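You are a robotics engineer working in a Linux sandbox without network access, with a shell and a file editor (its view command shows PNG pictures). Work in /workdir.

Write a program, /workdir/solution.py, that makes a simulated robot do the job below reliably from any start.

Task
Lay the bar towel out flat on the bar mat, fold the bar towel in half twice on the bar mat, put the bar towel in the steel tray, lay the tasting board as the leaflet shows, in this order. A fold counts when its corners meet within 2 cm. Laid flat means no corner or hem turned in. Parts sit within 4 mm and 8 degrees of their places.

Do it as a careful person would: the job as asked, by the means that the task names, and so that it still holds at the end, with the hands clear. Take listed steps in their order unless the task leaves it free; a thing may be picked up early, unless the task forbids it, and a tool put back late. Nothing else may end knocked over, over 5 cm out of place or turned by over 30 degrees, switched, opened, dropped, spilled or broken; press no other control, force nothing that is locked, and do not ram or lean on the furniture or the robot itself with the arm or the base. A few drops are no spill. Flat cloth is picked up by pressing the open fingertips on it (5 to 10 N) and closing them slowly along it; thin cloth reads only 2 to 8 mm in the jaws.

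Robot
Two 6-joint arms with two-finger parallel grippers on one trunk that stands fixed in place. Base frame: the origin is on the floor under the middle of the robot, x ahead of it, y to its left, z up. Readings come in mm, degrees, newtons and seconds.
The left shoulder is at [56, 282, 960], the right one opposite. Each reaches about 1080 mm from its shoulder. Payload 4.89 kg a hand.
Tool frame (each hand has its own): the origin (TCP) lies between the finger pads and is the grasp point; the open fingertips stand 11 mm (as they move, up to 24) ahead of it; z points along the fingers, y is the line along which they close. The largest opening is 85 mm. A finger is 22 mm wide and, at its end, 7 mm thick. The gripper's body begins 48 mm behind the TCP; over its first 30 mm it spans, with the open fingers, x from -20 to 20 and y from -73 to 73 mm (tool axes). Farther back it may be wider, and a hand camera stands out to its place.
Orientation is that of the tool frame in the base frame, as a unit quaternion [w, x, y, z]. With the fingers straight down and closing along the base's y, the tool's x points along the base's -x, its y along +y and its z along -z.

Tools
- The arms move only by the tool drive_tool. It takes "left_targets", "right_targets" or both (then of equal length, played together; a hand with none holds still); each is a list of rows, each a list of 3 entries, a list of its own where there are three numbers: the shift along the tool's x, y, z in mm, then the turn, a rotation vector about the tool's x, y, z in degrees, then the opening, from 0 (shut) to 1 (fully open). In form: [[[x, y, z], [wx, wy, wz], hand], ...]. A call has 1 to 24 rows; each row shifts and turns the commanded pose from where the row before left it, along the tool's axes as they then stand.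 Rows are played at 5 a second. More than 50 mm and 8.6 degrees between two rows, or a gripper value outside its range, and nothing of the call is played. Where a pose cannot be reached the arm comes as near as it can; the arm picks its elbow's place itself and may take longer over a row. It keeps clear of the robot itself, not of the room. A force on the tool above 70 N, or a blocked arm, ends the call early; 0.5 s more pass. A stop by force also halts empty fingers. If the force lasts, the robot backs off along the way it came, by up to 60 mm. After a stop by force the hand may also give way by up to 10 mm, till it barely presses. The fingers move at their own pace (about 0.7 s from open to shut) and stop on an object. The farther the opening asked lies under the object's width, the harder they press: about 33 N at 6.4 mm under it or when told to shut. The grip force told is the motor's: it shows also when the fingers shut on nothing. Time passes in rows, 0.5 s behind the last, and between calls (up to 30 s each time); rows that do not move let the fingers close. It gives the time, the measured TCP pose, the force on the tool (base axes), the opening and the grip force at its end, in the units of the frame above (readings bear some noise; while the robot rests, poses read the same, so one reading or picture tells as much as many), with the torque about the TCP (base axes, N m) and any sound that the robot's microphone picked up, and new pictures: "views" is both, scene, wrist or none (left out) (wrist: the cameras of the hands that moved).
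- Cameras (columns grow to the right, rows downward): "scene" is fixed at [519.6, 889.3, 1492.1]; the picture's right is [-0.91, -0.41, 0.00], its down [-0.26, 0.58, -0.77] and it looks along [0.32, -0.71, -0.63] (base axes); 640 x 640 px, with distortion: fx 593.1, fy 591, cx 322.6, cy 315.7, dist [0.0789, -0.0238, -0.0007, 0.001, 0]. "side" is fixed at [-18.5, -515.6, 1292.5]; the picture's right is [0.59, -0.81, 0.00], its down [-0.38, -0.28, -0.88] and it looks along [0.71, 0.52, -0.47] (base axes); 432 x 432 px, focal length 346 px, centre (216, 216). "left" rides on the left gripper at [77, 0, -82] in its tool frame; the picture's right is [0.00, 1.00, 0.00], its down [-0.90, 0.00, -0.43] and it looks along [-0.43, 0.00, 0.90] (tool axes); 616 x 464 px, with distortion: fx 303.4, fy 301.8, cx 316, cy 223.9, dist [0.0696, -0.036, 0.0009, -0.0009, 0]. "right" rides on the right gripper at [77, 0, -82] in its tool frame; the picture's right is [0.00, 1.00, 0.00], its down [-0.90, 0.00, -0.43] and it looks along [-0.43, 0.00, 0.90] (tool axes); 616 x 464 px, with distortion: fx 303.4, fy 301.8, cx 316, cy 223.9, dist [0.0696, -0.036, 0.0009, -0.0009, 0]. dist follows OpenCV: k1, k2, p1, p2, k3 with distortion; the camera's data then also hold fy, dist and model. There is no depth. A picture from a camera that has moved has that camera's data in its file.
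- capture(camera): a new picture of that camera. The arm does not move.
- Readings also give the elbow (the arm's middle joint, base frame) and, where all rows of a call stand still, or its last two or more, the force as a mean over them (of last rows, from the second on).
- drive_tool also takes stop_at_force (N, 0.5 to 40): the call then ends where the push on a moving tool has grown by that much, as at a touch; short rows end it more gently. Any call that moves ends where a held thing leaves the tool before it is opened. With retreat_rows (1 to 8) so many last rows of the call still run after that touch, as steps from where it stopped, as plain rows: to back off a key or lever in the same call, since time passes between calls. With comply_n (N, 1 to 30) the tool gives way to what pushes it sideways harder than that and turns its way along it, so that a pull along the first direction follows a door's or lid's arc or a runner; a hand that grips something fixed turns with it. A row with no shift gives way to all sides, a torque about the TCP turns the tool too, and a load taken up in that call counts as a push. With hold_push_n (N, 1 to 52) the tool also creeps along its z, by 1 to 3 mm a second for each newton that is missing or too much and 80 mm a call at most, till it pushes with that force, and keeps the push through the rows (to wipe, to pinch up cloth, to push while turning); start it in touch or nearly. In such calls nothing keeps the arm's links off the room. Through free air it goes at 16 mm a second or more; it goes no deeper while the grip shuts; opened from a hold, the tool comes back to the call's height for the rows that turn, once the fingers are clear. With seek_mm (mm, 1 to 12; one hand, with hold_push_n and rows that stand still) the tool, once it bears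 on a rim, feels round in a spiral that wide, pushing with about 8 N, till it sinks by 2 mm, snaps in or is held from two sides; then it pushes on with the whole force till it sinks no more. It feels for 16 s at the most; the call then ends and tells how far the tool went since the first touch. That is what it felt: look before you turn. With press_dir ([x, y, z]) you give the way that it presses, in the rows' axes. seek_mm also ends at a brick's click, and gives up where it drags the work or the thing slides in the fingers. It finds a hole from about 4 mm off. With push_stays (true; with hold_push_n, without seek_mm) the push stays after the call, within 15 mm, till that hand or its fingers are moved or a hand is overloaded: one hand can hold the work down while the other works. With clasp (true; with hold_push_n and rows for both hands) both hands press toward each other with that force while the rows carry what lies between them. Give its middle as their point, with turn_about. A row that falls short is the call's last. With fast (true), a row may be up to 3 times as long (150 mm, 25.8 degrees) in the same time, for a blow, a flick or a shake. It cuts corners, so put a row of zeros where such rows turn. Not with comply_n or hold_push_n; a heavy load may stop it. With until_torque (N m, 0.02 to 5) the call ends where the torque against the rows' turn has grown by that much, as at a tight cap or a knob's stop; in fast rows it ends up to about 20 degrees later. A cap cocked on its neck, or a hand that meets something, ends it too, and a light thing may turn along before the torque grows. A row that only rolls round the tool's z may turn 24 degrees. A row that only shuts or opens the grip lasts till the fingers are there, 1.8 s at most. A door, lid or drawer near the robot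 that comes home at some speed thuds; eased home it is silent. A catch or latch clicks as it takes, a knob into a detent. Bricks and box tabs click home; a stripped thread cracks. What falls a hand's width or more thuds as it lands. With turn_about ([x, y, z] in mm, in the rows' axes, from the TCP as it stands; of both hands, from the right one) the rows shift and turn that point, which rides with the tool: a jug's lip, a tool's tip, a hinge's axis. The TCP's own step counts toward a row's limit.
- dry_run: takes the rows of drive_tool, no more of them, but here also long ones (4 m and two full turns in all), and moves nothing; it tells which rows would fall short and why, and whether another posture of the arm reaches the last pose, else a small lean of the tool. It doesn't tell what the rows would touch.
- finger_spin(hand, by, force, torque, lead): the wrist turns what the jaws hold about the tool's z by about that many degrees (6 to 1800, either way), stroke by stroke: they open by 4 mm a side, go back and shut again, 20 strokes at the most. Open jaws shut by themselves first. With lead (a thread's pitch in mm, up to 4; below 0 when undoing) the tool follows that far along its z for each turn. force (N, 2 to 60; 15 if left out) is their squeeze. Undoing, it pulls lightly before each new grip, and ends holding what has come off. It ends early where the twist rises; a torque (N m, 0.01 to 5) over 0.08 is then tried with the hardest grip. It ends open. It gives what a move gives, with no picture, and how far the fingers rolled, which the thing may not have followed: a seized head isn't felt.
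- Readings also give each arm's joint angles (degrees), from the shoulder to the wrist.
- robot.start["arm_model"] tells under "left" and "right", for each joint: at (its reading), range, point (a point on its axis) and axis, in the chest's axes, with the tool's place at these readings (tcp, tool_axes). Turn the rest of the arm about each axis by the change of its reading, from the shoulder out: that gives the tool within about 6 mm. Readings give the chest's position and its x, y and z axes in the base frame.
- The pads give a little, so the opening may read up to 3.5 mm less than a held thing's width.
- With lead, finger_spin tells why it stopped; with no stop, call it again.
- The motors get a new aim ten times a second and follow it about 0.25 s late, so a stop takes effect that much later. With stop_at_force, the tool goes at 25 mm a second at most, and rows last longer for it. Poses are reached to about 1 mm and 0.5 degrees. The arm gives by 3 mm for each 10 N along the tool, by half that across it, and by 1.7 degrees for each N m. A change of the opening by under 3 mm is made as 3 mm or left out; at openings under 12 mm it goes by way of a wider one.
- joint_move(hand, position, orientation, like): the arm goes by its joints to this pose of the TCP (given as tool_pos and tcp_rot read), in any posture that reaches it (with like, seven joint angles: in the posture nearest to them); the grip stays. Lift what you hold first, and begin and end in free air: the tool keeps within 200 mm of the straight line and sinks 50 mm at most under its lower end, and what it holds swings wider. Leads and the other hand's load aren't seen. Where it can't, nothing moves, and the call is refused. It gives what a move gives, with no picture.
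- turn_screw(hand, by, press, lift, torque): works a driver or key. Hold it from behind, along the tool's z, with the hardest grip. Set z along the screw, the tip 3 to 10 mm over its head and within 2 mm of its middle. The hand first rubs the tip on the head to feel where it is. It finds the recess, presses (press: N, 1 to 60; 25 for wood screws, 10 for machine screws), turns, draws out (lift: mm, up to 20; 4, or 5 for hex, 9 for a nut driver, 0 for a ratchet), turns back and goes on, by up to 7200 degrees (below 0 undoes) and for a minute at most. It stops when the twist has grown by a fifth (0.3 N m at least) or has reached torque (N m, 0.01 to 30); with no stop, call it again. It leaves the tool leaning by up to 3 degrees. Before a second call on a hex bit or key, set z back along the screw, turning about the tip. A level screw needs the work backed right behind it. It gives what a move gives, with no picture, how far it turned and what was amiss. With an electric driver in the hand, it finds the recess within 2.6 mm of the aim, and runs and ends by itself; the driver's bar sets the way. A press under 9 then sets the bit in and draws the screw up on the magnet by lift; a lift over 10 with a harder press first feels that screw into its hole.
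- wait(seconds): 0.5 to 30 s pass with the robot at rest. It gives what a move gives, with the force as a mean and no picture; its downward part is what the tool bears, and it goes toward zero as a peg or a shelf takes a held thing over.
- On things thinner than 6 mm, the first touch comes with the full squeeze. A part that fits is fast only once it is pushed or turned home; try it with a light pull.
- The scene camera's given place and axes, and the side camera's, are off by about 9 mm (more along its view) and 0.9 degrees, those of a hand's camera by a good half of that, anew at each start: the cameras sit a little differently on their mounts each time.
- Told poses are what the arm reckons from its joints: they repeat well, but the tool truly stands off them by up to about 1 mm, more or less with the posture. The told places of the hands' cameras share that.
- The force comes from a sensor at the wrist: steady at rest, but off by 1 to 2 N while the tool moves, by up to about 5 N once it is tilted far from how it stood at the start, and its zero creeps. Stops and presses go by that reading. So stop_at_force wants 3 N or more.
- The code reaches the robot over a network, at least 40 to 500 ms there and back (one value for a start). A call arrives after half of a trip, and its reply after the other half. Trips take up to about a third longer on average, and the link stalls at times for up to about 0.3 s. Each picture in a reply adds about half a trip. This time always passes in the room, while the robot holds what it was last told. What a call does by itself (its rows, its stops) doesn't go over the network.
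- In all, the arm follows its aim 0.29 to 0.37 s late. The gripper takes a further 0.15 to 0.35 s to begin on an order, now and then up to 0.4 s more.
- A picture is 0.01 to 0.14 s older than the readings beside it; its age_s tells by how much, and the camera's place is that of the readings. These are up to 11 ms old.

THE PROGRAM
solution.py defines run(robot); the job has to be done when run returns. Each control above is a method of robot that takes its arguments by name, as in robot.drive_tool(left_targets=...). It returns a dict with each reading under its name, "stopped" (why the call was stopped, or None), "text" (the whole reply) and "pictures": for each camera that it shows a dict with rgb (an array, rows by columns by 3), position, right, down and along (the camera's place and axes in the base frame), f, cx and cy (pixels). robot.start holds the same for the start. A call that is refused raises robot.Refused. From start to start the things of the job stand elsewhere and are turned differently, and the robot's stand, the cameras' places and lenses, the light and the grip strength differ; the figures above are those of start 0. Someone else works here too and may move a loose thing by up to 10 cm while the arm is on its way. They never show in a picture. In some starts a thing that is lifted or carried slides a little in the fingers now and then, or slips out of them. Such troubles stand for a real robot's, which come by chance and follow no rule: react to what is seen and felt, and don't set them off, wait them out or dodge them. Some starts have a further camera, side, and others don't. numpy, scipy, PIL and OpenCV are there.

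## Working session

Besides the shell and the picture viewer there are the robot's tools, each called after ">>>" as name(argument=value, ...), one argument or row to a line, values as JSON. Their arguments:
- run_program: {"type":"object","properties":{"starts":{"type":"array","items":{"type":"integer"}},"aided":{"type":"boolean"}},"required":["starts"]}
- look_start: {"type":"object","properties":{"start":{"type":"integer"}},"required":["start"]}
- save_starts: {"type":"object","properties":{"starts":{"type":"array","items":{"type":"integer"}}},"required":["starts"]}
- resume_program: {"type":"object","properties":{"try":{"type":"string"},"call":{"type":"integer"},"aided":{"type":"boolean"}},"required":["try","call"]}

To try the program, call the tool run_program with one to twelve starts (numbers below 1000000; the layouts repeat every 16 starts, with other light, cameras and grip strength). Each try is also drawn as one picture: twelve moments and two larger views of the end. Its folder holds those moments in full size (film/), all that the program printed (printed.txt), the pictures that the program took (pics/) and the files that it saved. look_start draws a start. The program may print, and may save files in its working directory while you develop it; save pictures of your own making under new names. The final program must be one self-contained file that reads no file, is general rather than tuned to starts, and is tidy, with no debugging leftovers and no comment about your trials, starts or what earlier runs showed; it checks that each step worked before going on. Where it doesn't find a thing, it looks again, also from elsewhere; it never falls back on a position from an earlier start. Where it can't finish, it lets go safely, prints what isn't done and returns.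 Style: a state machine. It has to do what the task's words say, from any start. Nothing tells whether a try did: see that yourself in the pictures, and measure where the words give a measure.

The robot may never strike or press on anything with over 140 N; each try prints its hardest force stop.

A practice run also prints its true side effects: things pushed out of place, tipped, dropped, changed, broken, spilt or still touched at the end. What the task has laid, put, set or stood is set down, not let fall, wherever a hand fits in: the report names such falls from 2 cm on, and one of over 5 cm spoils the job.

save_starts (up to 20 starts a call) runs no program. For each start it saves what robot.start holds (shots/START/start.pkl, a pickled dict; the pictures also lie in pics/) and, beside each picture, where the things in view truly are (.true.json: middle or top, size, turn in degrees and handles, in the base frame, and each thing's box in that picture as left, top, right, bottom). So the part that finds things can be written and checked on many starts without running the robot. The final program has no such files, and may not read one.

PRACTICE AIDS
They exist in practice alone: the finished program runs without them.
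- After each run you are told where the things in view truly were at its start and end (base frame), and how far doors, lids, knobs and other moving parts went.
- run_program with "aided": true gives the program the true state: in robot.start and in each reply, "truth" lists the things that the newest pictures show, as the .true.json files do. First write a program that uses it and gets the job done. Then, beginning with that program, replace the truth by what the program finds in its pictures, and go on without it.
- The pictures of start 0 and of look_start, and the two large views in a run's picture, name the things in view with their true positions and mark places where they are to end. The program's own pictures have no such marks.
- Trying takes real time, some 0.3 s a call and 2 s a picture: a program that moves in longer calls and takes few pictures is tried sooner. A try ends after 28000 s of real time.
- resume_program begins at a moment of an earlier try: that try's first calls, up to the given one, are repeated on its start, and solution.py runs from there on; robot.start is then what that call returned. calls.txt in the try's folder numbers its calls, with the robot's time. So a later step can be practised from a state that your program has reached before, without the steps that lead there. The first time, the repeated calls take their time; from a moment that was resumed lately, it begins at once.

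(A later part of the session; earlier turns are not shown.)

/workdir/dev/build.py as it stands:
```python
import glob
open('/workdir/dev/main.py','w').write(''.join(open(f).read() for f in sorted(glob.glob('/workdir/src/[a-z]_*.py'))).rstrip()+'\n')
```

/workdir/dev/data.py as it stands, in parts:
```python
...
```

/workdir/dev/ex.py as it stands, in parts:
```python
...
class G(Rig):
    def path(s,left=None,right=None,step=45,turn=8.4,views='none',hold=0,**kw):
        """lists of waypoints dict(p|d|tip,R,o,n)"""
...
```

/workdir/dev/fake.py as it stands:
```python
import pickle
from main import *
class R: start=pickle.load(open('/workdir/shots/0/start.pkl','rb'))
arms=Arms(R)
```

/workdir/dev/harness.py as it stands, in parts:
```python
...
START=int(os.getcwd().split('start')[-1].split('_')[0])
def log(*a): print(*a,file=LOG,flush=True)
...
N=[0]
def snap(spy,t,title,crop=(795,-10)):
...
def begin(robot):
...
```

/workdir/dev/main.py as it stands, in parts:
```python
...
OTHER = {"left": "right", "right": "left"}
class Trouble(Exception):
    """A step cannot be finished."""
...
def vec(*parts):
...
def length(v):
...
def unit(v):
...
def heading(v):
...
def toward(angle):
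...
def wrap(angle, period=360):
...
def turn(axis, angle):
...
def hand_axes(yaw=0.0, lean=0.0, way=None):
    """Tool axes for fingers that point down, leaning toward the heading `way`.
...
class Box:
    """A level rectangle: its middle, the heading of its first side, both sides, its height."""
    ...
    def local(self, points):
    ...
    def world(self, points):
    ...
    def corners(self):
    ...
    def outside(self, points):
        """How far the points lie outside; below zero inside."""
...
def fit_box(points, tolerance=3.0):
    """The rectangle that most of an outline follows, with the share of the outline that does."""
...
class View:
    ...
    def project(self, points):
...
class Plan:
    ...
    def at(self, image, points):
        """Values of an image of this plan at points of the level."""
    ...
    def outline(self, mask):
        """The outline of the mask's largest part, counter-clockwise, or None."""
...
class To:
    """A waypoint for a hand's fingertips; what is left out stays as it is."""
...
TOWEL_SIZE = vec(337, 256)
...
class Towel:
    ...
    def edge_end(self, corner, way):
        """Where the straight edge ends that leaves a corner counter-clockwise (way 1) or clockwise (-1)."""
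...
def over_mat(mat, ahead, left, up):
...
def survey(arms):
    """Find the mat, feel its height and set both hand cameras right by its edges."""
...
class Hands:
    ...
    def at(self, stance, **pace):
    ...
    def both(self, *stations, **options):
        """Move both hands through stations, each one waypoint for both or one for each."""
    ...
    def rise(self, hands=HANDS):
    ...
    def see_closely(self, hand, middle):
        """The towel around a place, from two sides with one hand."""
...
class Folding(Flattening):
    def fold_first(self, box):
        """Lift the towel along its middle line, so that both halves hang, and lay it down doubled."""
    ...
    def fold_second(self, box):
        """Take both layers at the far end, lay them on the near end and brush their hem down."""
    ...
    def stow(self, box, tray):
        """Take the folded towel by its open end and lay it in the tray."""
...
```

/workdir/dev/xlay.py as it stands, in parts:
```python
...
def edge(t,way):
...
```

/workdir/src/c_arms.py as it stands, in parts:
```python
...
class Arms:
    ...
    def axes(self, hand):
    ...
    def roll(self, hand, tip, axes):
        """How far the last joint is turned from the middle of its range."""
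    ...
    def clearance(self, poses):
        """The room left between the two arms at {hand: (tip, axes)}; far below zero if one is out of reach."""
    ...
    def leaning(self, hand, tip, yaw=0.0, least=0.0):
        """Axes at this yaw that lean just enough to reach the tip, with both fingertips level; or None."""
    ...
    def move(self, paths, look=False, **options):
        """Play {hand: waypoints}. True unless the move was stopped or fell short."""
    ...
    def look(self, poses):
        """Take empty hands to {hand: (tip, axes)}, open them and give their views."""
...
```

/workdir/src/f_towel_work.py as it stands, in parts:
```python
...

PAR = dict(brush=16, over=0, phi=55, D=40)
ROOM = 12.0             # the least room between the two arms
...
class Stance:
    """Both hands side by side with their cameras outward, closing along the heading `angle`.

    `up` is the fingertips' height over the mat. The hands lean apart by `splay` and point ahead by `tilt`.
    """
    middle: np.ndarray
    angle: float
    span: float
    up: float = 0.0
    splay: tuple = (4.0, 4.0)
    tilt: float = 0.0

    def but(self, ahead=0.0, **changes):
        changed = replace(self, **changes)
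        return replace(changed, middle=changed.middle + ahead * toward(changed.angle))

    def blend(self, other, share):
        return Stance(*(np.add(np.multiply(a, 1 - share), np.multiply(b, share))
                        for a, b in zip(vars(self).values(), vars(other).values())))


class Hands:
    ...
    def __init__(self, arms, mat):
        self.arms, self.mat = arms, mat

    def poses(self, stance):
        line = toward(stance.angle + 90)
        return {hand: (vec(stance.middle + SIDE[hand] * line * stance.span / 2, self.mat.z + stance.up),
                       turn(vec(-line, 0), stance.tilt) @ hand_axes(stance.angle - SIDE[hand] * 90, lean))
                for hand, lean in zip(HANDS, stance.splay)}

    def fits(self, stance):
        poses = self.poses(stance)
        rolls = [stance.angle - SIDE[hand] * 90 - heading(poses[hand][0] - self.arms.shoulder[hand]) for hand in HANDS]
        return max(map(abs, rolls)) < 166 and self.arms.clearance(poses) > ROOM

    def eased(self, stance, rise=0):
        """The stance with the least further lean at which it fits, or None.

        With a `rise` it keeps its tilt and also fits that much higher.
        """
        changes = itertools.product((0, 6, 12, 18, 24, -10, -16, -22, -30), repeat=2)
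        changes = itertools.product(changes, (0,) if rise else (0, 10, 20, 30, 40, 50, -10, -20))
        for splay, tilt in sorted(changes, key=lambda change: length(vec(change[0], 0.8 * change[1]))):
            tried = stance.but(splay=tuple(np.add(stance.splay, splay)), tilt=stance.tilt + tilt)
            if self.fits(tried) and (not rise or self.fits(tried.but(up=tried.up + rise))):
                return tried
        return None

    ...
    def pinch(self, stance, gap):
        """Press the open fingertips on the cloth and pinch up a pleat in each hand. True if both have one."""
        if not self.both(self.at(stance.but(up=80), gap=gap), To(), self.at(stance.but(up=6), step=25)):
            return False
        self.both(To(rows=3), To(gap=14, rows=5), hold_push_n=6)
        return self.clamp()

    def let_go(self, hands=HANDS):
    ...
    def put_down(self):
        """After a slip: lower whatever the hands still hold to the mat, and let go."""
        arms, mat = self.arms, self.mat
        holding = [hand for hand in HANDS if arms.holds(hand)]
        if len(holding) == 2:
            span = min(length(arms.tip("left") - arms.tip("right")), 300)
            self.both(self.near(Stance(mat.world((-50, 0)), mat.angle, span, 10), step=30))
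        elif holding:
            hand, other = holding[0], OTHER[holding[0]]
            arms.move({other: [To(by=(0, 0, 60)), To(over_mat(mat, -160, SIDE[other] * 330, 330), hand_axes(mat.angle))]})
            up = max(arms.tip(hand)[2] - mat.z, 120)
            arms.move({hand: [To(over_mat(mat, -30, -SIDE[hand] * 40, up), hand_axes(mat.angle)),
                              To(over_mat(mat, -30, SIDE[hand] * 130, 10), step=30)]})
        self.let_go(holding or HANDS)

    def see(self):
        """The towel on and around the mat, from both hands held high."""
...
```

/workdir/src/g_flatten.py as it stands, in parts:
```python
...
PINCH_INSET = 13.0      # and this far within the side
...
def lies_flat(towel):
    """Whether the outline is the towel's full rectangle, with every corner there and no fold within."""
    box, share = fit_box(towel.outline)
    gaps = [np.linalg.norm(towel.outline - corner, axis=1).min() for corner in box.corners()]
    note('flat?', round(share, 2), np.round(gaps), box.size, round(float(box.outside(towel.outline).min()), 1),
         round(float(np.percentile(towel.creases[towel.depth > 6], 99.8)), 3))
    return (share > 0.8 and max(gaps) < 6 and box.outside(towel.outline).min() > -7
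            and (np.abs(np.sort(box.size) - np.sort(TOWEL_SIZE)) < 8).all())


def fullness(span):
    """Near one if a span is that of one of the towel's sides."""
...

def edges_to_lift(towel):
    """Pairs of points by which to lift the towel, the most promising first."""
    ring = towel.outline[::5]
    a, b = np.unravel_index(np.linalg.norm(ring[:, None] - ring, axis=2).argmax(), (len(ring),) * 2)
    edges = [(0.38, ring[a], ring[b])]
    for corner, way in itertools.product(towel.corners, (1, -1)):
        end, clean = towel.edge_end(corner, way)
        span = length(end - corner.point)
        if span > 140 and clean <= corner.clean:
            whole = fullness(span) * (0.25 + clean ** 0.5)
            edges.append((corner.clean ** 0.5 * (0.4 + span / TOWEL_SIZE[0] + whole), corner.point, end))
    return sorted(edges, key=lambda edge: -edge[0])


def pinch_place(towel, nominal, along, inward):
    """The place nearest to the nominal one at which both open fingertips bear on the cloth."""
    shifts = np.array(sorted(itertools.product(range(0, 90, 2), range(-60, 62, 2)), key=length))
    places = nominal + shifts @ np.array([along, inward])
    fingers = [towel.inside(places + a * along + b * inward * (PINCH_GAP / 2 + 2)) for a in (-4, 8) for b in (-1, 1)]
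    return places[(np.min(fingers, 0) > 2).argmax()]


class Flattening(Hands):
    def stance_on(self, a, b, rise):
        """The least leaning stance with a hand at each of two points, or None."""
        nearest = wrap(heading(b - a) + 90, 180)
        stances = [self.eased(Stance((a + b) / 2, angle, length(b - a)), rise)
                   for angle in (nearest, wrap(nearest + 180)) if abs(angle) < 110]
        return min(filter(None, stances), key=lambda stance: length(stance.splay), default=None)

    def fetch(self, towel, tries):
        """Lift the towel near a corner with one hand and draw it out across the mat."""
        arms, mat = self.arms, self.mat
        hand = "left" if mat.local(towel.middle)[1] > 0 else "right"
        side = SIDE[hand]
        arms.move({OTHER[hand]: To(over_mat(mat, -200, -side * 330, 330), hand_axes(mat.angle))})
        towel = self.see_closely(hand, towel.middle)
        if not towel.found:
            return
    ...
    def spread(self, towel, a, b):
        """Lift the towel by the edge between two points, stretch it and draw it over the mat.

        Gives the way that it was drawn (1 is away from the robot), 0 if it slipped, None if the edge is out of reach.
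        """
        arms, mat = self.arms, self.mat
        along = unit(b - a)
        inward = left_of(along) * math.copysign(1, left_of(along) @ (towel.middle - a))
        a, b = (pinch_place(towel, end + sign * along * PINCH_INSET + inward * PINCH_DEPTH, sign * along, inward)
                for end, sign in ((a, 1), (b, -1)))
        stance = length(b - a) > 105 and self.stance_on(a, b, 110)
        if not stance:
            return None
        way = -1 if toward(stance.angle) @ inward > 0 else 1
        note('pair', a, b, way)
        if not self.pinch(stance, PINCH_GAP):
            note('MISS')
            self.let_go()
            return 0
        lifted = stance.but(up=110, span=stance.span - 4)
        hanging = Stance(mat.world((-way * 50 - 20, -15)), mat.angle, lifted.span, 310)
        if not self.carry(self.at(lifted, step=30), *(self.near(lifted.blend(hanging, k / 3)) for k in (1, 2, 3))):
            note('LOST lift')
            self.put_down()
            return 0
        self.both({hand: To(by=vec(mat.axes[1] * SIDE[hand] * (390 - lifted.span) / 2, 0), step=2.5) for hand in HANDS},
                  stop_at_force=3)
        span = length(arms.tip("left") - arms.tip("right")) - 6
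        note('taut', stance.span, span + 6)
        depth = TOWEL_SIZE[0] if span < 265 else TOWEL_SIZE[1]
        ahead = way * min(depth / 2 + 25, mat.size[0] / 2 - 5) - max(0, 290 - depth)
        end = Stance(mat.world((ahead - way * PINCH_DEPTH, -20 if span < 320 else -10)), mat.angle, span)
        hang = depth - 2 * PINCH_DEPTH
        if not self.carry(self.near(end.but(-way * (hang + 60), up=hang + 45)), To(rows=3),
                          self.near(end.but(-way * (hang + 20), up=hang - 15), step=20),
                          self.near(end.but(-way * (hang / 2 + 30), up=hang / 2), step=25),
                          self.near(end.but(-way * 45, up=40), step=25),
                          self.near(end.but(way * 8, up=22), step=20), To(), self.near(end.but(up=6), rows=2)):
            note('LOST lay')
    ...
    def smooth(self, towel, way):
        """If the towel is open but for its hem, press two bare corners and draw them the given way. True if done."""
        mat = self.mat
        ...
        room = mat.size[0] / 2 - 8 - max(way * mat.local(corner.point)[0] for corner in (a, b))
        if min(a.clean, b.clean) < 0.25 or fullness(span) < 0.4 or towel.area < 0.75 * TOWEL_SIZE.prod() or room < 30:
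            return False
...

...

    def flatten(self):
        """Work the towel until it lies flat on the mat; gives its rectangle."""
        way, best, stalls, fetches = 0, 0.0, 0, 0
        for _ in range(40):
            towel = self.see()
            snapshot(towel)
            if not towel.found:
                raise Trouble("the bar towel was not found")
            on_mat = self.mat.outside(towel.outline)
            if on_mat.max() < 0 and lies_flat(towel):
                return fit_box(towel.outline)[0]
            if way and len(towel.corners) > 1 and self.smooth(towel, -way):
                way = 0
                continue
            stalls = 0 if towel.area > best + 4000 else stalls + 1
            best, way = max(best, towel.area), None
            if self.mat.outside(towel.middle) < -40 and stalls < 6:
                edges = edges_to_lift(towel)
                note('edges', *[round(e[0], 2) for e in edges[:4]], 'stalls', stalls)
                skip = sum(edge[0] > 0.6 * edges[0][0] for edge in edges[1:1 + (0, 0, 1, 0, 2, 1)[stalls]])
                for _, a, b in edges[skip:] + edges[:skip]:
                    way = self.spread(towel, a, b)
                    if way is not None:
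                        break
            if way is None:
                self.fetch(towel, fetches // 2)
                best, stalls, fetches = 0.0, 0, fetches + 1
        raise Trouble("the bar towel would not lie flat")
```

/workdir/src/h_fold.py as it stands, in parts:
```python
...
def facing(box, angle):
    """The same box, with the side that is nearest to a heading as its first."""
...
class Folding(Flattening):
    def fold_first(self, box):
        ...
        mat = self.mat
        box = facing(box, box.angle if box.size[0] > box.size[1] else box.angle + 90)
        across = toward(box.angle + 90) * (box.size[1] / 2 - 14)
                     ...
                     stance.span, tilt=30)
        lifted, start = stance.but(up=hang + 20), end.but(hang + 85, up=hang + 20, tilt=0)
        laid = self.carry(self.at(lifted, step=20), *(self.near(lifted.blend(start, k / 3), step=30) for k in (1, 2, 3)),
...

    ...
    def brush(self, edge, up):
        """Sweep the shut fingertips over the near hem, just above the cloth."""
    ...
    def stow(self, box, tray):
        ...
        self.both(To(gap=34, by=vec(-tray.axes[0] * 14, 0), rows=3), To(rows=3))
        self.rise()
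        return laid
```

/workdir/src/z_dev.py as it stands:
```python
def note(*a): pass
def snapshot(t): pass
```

```bash
cd /workdir; python3 - <<'E'
def sub(p,a,b):
    s=open(p).read(); assert s.count(a)==1,(p,a,s.count(a)); open(p,'w').write(s.replace(a,b))
p='src/f_towel_work.py'
sub(p,'''    """Both hands side by side with their cameras outward, closing along the heading `angle`.

    `up` is the fingertips' height over the mat. The hands lean apart by `splay` and point ahead by `tilt`.
''','''    """Both hands side by side, closing along the heading `angle`.

    `up` is the fingertips' height over the mat. The hands lean apart by `splay` and point ahead by `tilt`.
    Their cameras are on the outer sides, unless they are turned inward by a `flip` of 180.
''')
sub(p,"    tilt: float = 0.0\n","    tilt: float = 0.0\n    flip: tuple = (0, 0)\n")
s=open(p).read()
old=s[s.index("    def poses(self"):s.index("    def eased(self")]
new='''    def poses(self, stance):
        line = toward(stance.angle + 90)
        return {hand: (vec(stance.middle + SIDE[hand] * line * stance.span / 2, self.mat.z + stance.up),
                       turn(vec(-line, 0), stance.tilt)
                       @ hand_axes(stance.angle + SIDE[hand] * (flip - 90), lean, stance.angle - SIDE[hand] * 90))
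                for hand, lean, flip in zip(HANDS, stance.splay, stance.flip)}

    def fits(self, stance):
        poses = self.poses(stance)
        yaws = (stance.angle + SIDE[hand] * (flip - 90) for hand, flip in zip(HANDS, stance.flip))
        rolls = (yaw + wrap(self.arms.roll(hand, *poses[hand]) - yaw) for hand, yaw in zip(HANDS, yaws))
        return max(map(abs, rolls)) < 170 and self.arms.clearance(poses) > ROOM

'''
sub(p,old,new)
sub(p,"PAR = dict(brush=16, over=0, phi=55, D=40)","PAR = dict(brush=13, over=6, phi=55, D=40, inset=13)")
sub(p,"Stance(mat.world((-50, 0)), mat.angle, span, 10), step=30))","Stance(mat.world((-50, 0)), mat.angle, span, 10, flip=self.flip), step=30))")
sub(p,"        self.arms, self.mat = arms, mat\n","        self.arms, self.mat = arms, mat\n        self.flip = (0, 0)\n")
sub(p,'''True if both have one."""\n''','''True if both have one."""\n        self.flip = stance.flip\n''')

p='src/g_flatten.py'
s=open(p).read()
old=s[s.index("def edges_to_lift"):s.index("def pinch_place")]
new='''def edges_to_lift(towel, longest):
    """Pairs of points by which to lift the towel, the most promising first.

    Best are bare corners at the ends of a full edge. Without any, the two ends of the `longest` line bring some out.
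    """
    ring = towel.outline[::5]
    a, b = np.unravel_index(np.linalg.norm(ring[:, None] - ring, axis=2).argmax(), (len(ring),) * 2)
    edges = [(longest, ring[a], ring[b])]
    for corner, way in itertools.product(towel.corners, (1, -1)):
        trust = (corner.clean + 0.01) ** 0.5
        end, clean = towel.edge_end(corner, way)
        span = length(end - corner.point)
        if span > 140 and clean <= corner.clean:
            whole = fullness(span) * (0.25 + clean ** 0.5)
            edges.append((trust * (0.4 + span / TOWEL_SIZE[0] + whole), corner.point, end))
        for other in towel.corners:
            line = other.tip - corner.point
            if 130 < length(line) < 330 and unit(line) @ corner.sides[way < 0] > 0.85 and length(other.tip - end) > 30:
                edges.append((trust * (0.3 + 0.6 * length(line) / TOWEL_SIZE[0]), corner.point, other.tip))
    return sorted(edges, key=lambda edge: -edge[0])


'''
sub(p,old,new)
s=open(p).read()
old=s[s.index("    def stance_on"):s.index("    def fetch")]
new='''    def stance_on(self, a, b, inward):
        """A stance with a hand at each of two points, if possible with the cloth behind it; or None."""
        ahead = heading(-inward)
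        for angle in (ahead, wrap(ahead + 180)):
            flips = [(0, 0)] if abs(angle) < 60 else [(0, 180) if angle > 0 else (180, 0), (0, 0)]
            for flip in flips if abs(angle) < 110 else ():
                stance = self.eased(Stance((a + b) / 2, angle, length(b - a), flip=flip), 110)
                if stance and self.eased(stance.but(middle=self.mat.middle, angle=self.mat.angle, up=40)):
                    return stance
        return None

'''
sub(p,old,new)
sub(p,"self.stance_on(a, b, 110)","self.stance_on(a, b, inward)")
sub(p,"mat.angle, lifted.span, 310)","mat.angle, lifted.span, 310, flip=stance.flip)")
sub(p,"-20 if span < 320 else -10)), mat.angle, span)","-20 if span < 320 else -10)), mat.angle, span,\n                     flip=stance.flip)")
sub(p,"end + sign * along * PINCH_INSET + inward","end + sign * along * PAR['inset'] + inward")
sub(p,"min(a.clean, b.clean) < 0.25 or fullness(span) < 0.4","min(a.clean, b.clean) < 0.01 or fullness(span) < 0.3")
sub(p,"max(gaps) < 6 and box.outside(towel.outline).min() > -7","max(gaps) < 8.5 and box.outside(towel.outline).min() > -8")
s=open(p).read()
old=s[s.index("    def flatten"):]
new='''    def flatten(self):
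        """Work the towel until it lies flat on the mat; gives its rectangle."""
        way, best, stalls, fetches, longest = 0, 0.0, 0, 0, 0.38
        for _ in range(60):
            towel = self.see()
            snapshot(towel)
            if not towel.found:
                raise Trouble("the bar towel was not found")
            if self.mat.outside(towel.outline).max() < 0 and lies_flat(towel):
                return fit_box(towel.outline)[0]
            if way and len(towel.corners) > 1 and self.smooth(towel, -way):
                way = 0
                continue
            if remedy(self, towel):
                way = 0
                continue
            stalls = 0 if towel.area > best + 4000 else stalls + 1
            best, way = max(best, towel.area), None
            nearly = towel.area > 0.75 * TOWEL_SIZE.prod()
            if self.mat.outside(towel.middle) < -40 and stalls < (12 if nearly else 6):
                edges = edges_to_lift(towel, longest)
                if nearly:
                    edges.sort(key=lambda edge: -edge[0] * (0.5 if self.is_near(towel, *edge[1:]) else 1))
                note('edges', *[round(e[0], 2) for e in edges[:4]], 'stalls', stalls)
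                skip = sum(edge[0] > 0.6 * edges[0][0] for edge in edges[1:1 + (0, 0, 1, 0, 2, 1)[stalls % 6]])
                for score, a, b in edges[skip:] + edges[:skip]:
                    way = self.spread(towel, a, b)
                    if way is not None:
                        longest = 0.02 if score == longest else 0.25
                        break
            if way is None:
                self.fetch(towel, fetches // 2)
                best, stalls, fetches, longest = 0.0, 0, fetches + 1, 0.38
        raise Trouble("the bar towel would not lie flat")

    def is_near(self, towel, a, b):
        """Whether the edge between two points is the one toward the robot."""
        return unit((a + b) / 2 - towel.middle) @ self.mat.axes[0] < -0.5


'''
sub(p,old,new)
open('src/z_dev.py','a').write("def remedy(w,t): return False\n")

p='src/h_fold.py'
s=open(p).read()
old=s[s.index("        box = facing(box, box.angle if"):s.index("        lifted, start = stance.but(up=hang + 20)")]
new='''        angle = wrap(box.angle + (0 if box.size[0] > box.size[1] else 90) - 45, 180) + 45
        box = facing(box, angle)
        stance = self.eased(Stance(box.middle, box.angle, box.size[1] - 28, flip=(0, 180)), 170)
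        if not stance or not self.pinch(stance, 46):
            self.let_go()
            return False
        hang = box.size[0] / 2 - 18
        end = Stance(mat.world((-mat.size[0] / 2 + 22 + box.size[1] / 2, -80)), mat.angle + 90, stance.span,
                     tilt=-30, flip=stance.flip)
'''
print(old)
E
grep -n "fold_first" -A22 src/h_fold.py | head -30; sed -n 72,80p runs/030_start82/spy.txt >/dev/null; sed -n 85,92p runs/030_start82/spy.txt
```

```text
        box = facing(box, box.angle if box.size[0] > box.size[1] else box.angle + 90)
        across = toward(box.angle + 90) * (box.size[1] / 2 - 14)
        stance = self.stance_on(box.middle - across, box.middle + across, 170)
        if not stance or not self.pinch(stance, 46):
            self.let_go()
            return False
        side = 1 if stance.angle < 0 else -1
        hang = box.size[0] / 2 - 18
        end = Stance(mat.world((-mat.size[0] / 2 + 22 + box.size[1] / 2, side * 80)), mat.angle - side * 90,
                     stance.span, tilt=30)

10:    def fold_first(self, box):
11-        """Lift the towel along its middle line, so that both halves hang, and lay it down doubled."""
12-        mat = self.mat
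13-        box = facing(box, box.angle if box.size[0] > box.size[1] else box.angle + 90)
14-        across = toward(box.angle + 90) * (box.size[1] / 2 - 14)
15-        stance = self.stance_on(box.middle - across, box.middle + across, 170)
16-        if not stance or not self.pinch(stance, 46):
17-            self.let_go()
18-            return False
19-        side = 1 if stance.angle < 0 else -1
20-        hang = box.size[0] / 2 - 18
21-        end = Stance(mat.world((-mat.size[0] / 2 + 22 + box.size[1] / 2, side * 80)), mat.angle - side * 90,
22-                     stance.span, tilt=30)
23-        lifted, start = stance.but(up=hang + 20), end.but(hang + 85, up=hang + 20, tilt=0)
24-        laid = self.carry(self.at(lifted, step=20), *(self.near(lifted.blend(start, k / 3), step=30) for k in (1, 2, 3)),
25-                          To(rows=3), self.near(end.but(hang + 70, up=hang - 5, tilt=5), step=12),
26-                          self.near(end.but(hang + 15, up=hang - 22, tilt=15), step=15),
27-                          self.near(end.but(hang / 2, up=hang / 2), step=15), self.near(end.but(up=14), step=15))
28-        self.let_go() if laid else self.put_down()
29-        return laid
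30-
31-    def scoop(self, box, way, tilts):
32-        """Take all layers at the far (way 1) or the near end (-1); gives the stance, or None.
85 271.2 drive_tool l [649. -27. 823.] o45.3 g0 f[-0. -0.  0.] r [872. -30. 822.] o45.3 g0 f[0. 0. 1.] 
86 272.4 drive_tool l [649. -27. 773.] o45.3 g0 f[-1. -0.  0.] r [873. -30. 773.] o45.3 g0 f[-0.  0.  1.] 
87 277.1 drive_tool l [650. -27. 771.] o13.9 g0 f[ 1. -2.  4.] r [874. -30. 770.] o12.1 g2 f[-2. -1.  7.] 
88 279.9 drive_tool l [649. -26. 771.] o2.5 g43 f[-0. -0.  1.] r [874. -29. 770.] o2.5 g43 f[-0.  0.  4.] 
89 285.6 drive_tool l [651.  95. 903.] o2.5 g43 f[-1. -0.  0.] r [876.  95. 901.] o2.5 g43 f[-1.  1. -1.] 
90 289.8 drive_tool l [ 651. -101.  776.] o2.5 g43 f[-0.  0.  0.] r [882. -95. 781.] o2.5 g43 f[-1.  1. -0.] 
91 292.9 drive_tool l [ 649. -119.  880.] o22.3 g0 f[-1. -0.  0.] r [ 883. -110.  884.] o22.3 g0 f[-2.  1. -1.] 
92 298.2 drive_tool l [ 720.  131. 1137.] o84.9 g0 f[-0. -0.  0.] r [ 721. -156. 1137.] o85.2 g0 f[-0.  0.  1.] 
```

```bash
cd /workdir; python3 - <<'E'
def sub(p,a,b):
    s=open(p).read(); assert s.count(a)==1,(p,a,s.count(a)); open(p,'w').write(s.replace(a,b))
p='src/h_fold.py'
s=open(p).read()
old=s[s.index("        box = facing(box, box.angle if"):s.index("        lifted, start = stance.but(up=hang + 20)")]
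new='''        box = facing(box, wrap(box.angle + (0 if box.size[0] > box.size[1] else 90) - 45, 180) + 45)
        stance = self.eased(Stance(box.middle, box.angle, box.size[1] - 28, flip=(0, 180)), 170)
        if not stance or not self.pinch(stance, 46):
            self.let_go()
            return False
        hang = box.size[0] / 2 - 18
        end = Stance(mat.world((-mat.size[0] / 2 + 22 + box.size[1] / 2, -80)), mat.angle + 90, stance.span,
                     tilt=30, flip=stance.flip)
'''
sub(p,old,new)
sub(p,"        self.rise()\n        return laid\n","""        self.rise()
        if laid:
            snapshot(None)
            self.brush(end.but(-PAR['D'], span=box.size[1] - 30), end.up + PAR['brush'])
        return laid
""")
sub(p,"            return None\n        end = start.but(","            return None\n        self.flip = start.flip\n        end = start.but(")
E
python3 dev/build.py; cd dev; python3 - <<'E'
from fake import *
mat=Box(vec(800,-10),0,vec(370,430),744); w=Folding(arms,mat)
np.set_printoptions(precision=0,suppress=True)
for name,a,b,inw in [('far',(860,120),(860,-180),(-1,0)),('near',(660,120),(660,-180),(1,0)),('right',(645,-165),(875,-165),(0,1)),('left',(645,110),(875,110),(0,-1)),('rightlong',(645,-125),(955,-125),(0,1)),('leftlong',(645,80),(955,80),(0,-1)),('diag',(756,-59),(637,-168),(-.6,.7)),('short',(760,-100),(890,-100),(0,1))]:
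    s=w.stance_on(vec(a),vec(b),vec(inw)); print(name,s)
for ang,mid in ((90,(760,-29)),(0,(798,-27)),(-8,(798,-27)),(98,(780,-29))):
    st=w.eased(Stance(vec(mid),ang,228,flip=(0,180)),170); print(st)
end=Stance(mat.world((-185+22+128,-80)),90,228,tilt=30,flip=(0,180))
for s in (end.but(235,up=170,tilt=0),end.but(165,up=128,tilt=15),end.but(75,up=75),end.but(up=14)): print(w.fits(s),w.eased(s))
E
```

```text
far Stance(middle=array([860., -30.]), angle=-0.0, span=300.0, up=0.0, splay=(np.float64(4.0), np.float64(4.0)), tilt=0.0, flip=(0, 0))
near Stance(middle=array([660., -30.]), angle=0.0, span=300.0, up=0.0, splay=(np.float64(4.0), np.float64(4.0)), tilt=0.0, flip=(0, 0))
right Stance(middle=array([ 760., -165.]), angle=90.0, span=230.0, up=0.0, splay=(np.float64(4.0), np.float64(4.0)), tilt=0.0, flip=(0, 180))
left Stance(middle=array([760., 110.]), angle=90.0, span=230.0, up=0.0, splay=(np.float64(16.0), np.float64(-18.0)), tilt=0.0, flip=(0, 180))
rightlong Stance(middle=array([ 800., -125.]), angle=90.0, span=310.0, up=0.0, splay=(np.float64(4.0), np.float64(-12.0)), tilt=0.0, flip=(0, 180))
leftlong Stance(middle=array([800.,  80.]), angle=-90.0, span=310.0, up=0.0, splay=(np.float64(-18.0), np.float64(4.0)), tilt=0.0, flip=(180, 0))
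diag Stance(middle=array([ 696., -114.]), angle=-49.39870535499553, span=161.37533888422976, up=0.0, splay=(np.float64(4.0), np.float64(4.0)), tilt=0.0, flip=(0, 0))
short Stance(middle=array([ 825., -100.]), angle=90.0, span=130.0, up=0.0, splay=(np.float64(28.0), np.float64(-6.0)), tilt=0.0, flip=(0, 180))
Stance(middle=array([760., -29.]), angle=90, span=228, up=0.0, splay=(np.float64(4.0), np.float64(-6.0)), tilt=0.0, flip=(0, 180))
Stance(middle=array([798., -27.]), angle=0, span=228, up=0.0, splay=(np.float64(4.0), np.float64(4.0)), tilt=0.0, flip=(0, 180))
Stance(middle=array([798., -27.]), angle=-8, span=228, up=0.0, splay=(np.float64(4.0), np.float64(4.0)), tilt=0.0, flip=(0, 180))
Stance(middle=array([780., -29.]), angle=98, span=228, up=0.0, splay=(np.float64(16.0), np.float64(-12.0)), tilt=0.0, flip=(0, 180))
False Stance(middle=array([765., 145.]), angle=90, span=228, up=170, splay=(np.float64(10.0), np.float64(-12.0)), tilt=30, flip=(0, 180))
False Stance(middle=array([765.,  75.]), angle=90, span=228, up=128, splay=(np.float64(4.0), np.float64(-6.0)), tilt=15, flip=(0, 180))
True Stance(middle=array([765., -15.]), angle=90, span=228, up=75, splay=(np.float64(4.0), np.float64(4.0)), tilt=30, flip=(0, 180))
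True Stance(middle=array([765., -90.]), angle=90, span=228, up=14, splay=(np.float64(4.0), np.float64(4.0)), tilt=30, flip=(0, 180))
```

```bash
cd /workdir; cat > solution.py <<'E'
import sys
sys.path.insert(0,'/workdir/dev')
from harness import *
def run(robot):
    spy=begin(robot); arms=Arms(spy); rnd=random.Random(START)
    mat=survey(arms)
    pickle.dump((mat,arms.mounts,arms.balance),open('cal.pkl','wb'))
    w=Folding(arms,mat); row=[0]; state=['flat']
    def sn(t,title=''):
        if t is None: t=w.see() if state[0]!='tray' else w.see_closely('right',vec(725,-375))
        snap(spy,t,title,crop=(795,-10) if state[0]!='tray' else (725,-375))
        if state[0]!='flat': log('SPREAD',spread(spy),spread3(spy))
        if time.time()-T0>2400 and state[0]=='flat': raise Trouble('time')
        return t
    def remedy(w,t):
        box,share=fit_box(t.outline); box=facing(box,0)
        gaps=[np.linalg.norm(t.outline-c,axis=1).min() for c in box.corners()]
        if t.area<0.94*TOWEL_SIZE.prod() or max(gaps)<8.5 or max(gaps)>30 or row[0]>=3 or (np.abs(np.sort(box.size)-np.sort(TOWEL_SIZE))>9).any():
            row[0]=0; return False
        k=int(np.argmax(gaps)); way,side=[(1,1),(-1,1),(-1,-1),(1,-1)][k]; hand='left' if side>0 else 'right'; c=box.corners()[k]
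        if row[0]==0:
            for j,(off,yaw) in enumerate((((-70,0),0),((-20,-side*70),side*75))):
                tip=vec(c+off,mat.z+45); ax=arms.leaning(hand,tip,yaw,least=24)
                if ax is None: continue
                arms.move({OTHER[hand]:To(over_mat(mat,-150,-side*300,300),hand_axes(0))})
                v=arms.look({hand:(tip,ax)})[0]; u=v.project(vec(c,mat.z)).astype(int)
                Image.fromarray(np.clip(v.rgb*1.3,0,255).astype(np.uint8)).crop((u[0]-70,u[1]-70,u[0]+70,u[1]+70)).rotate(180).resize((420,420),Image.BICUBIC).save(f'ear{N[0]:02d}_{j}.png')
                arms.move({hand:To(by=(0,0,100))})
        row[0]+=1
        mode=rnd.choice(['press','side','side','diag','diag']); force=8 if mode=='press' else rnd.choice([3,6])
        log('REMEDY',mode,force,'corner',way,side,np.round(gaps))
        ins,dep={'press':(12,10),'side':(55,8),'diag':(50,40)}[mode]
        st=Stance(box.world((way*(box.size[0]/2-dep),0)),box.angle,box.size[1]-2*ins)
        st=w.eased(st,60) or w.eased(st)
        if not st: return False
        shift=vec(box.axes.T@{'press':(0,0),'side':(0,side*62),'diag':(way*46,side*56)}[mode],0)
        if w.both(w.at(st.but(up=60),gap=0),To(),w.at(st.but(up=5),step=25)):
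            w.both(To(rows=3),{hand:To(by=shift,step=8),OTHER[hand]:To()},To(),hold_push_n=force)
        w.rise(); return True
    main.snapshot=sn; main.remedy=remedy
    PAR.update(inset=rnd.choice([13,24])); log(PAR)
    try:
      for attempt in range(3):
        state[0]='flat'; box=w.flatten(); log('FLAT',box); state[0]='f1'
        if not w.fold_first(box): log('FAIL fold1'); continue
        t=sn(None,'fold1'); box,share=fit_box(t.outline); box=facing(box,0); log(box,share,np.ptp(box.local(t.outline),axis=0))
        if not w.fold_second(box): log('FAIL fold2'); continue
        t=sn(None,'fold2'); box,share=fit_box(t.outline); box=facing(box,0); log(box,share,np.ptp(box.local(t.outline),axis=0))
        if spread(spy)>40: continue
        state[0]='tray'; ok=w.stow(box,Box(vec(725,-375),0,vec(184,234),744))
        sn(None,'tray'); log('TRAY',ok); break
    except Trouble as e: log('TROUBLE',e)
E
cat >> dev/harness.py <<'E'
def spread3(spy):
    c=np.array(spy.truth['bar towel']['own_corners'])
    return round(max(length(a-b) for a in c for b in c))
E
python3 dev/build.py; python3 -c "import solution"; rm -f log.txt spy.txt
```

```text
Traceback (most recent call last):
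  File "<string>", line 1, in <module>
    import solution
  File "/workdir/solution.py", line 3, in <module>
    from harness import *
  File "/workdir/dev/harness.py", line 9, in <module>
    START=int(os.getcwd().split('start')[-1].split('_')[0])
ValueError: invalid literal for int() with base 10: '/workdir'
```

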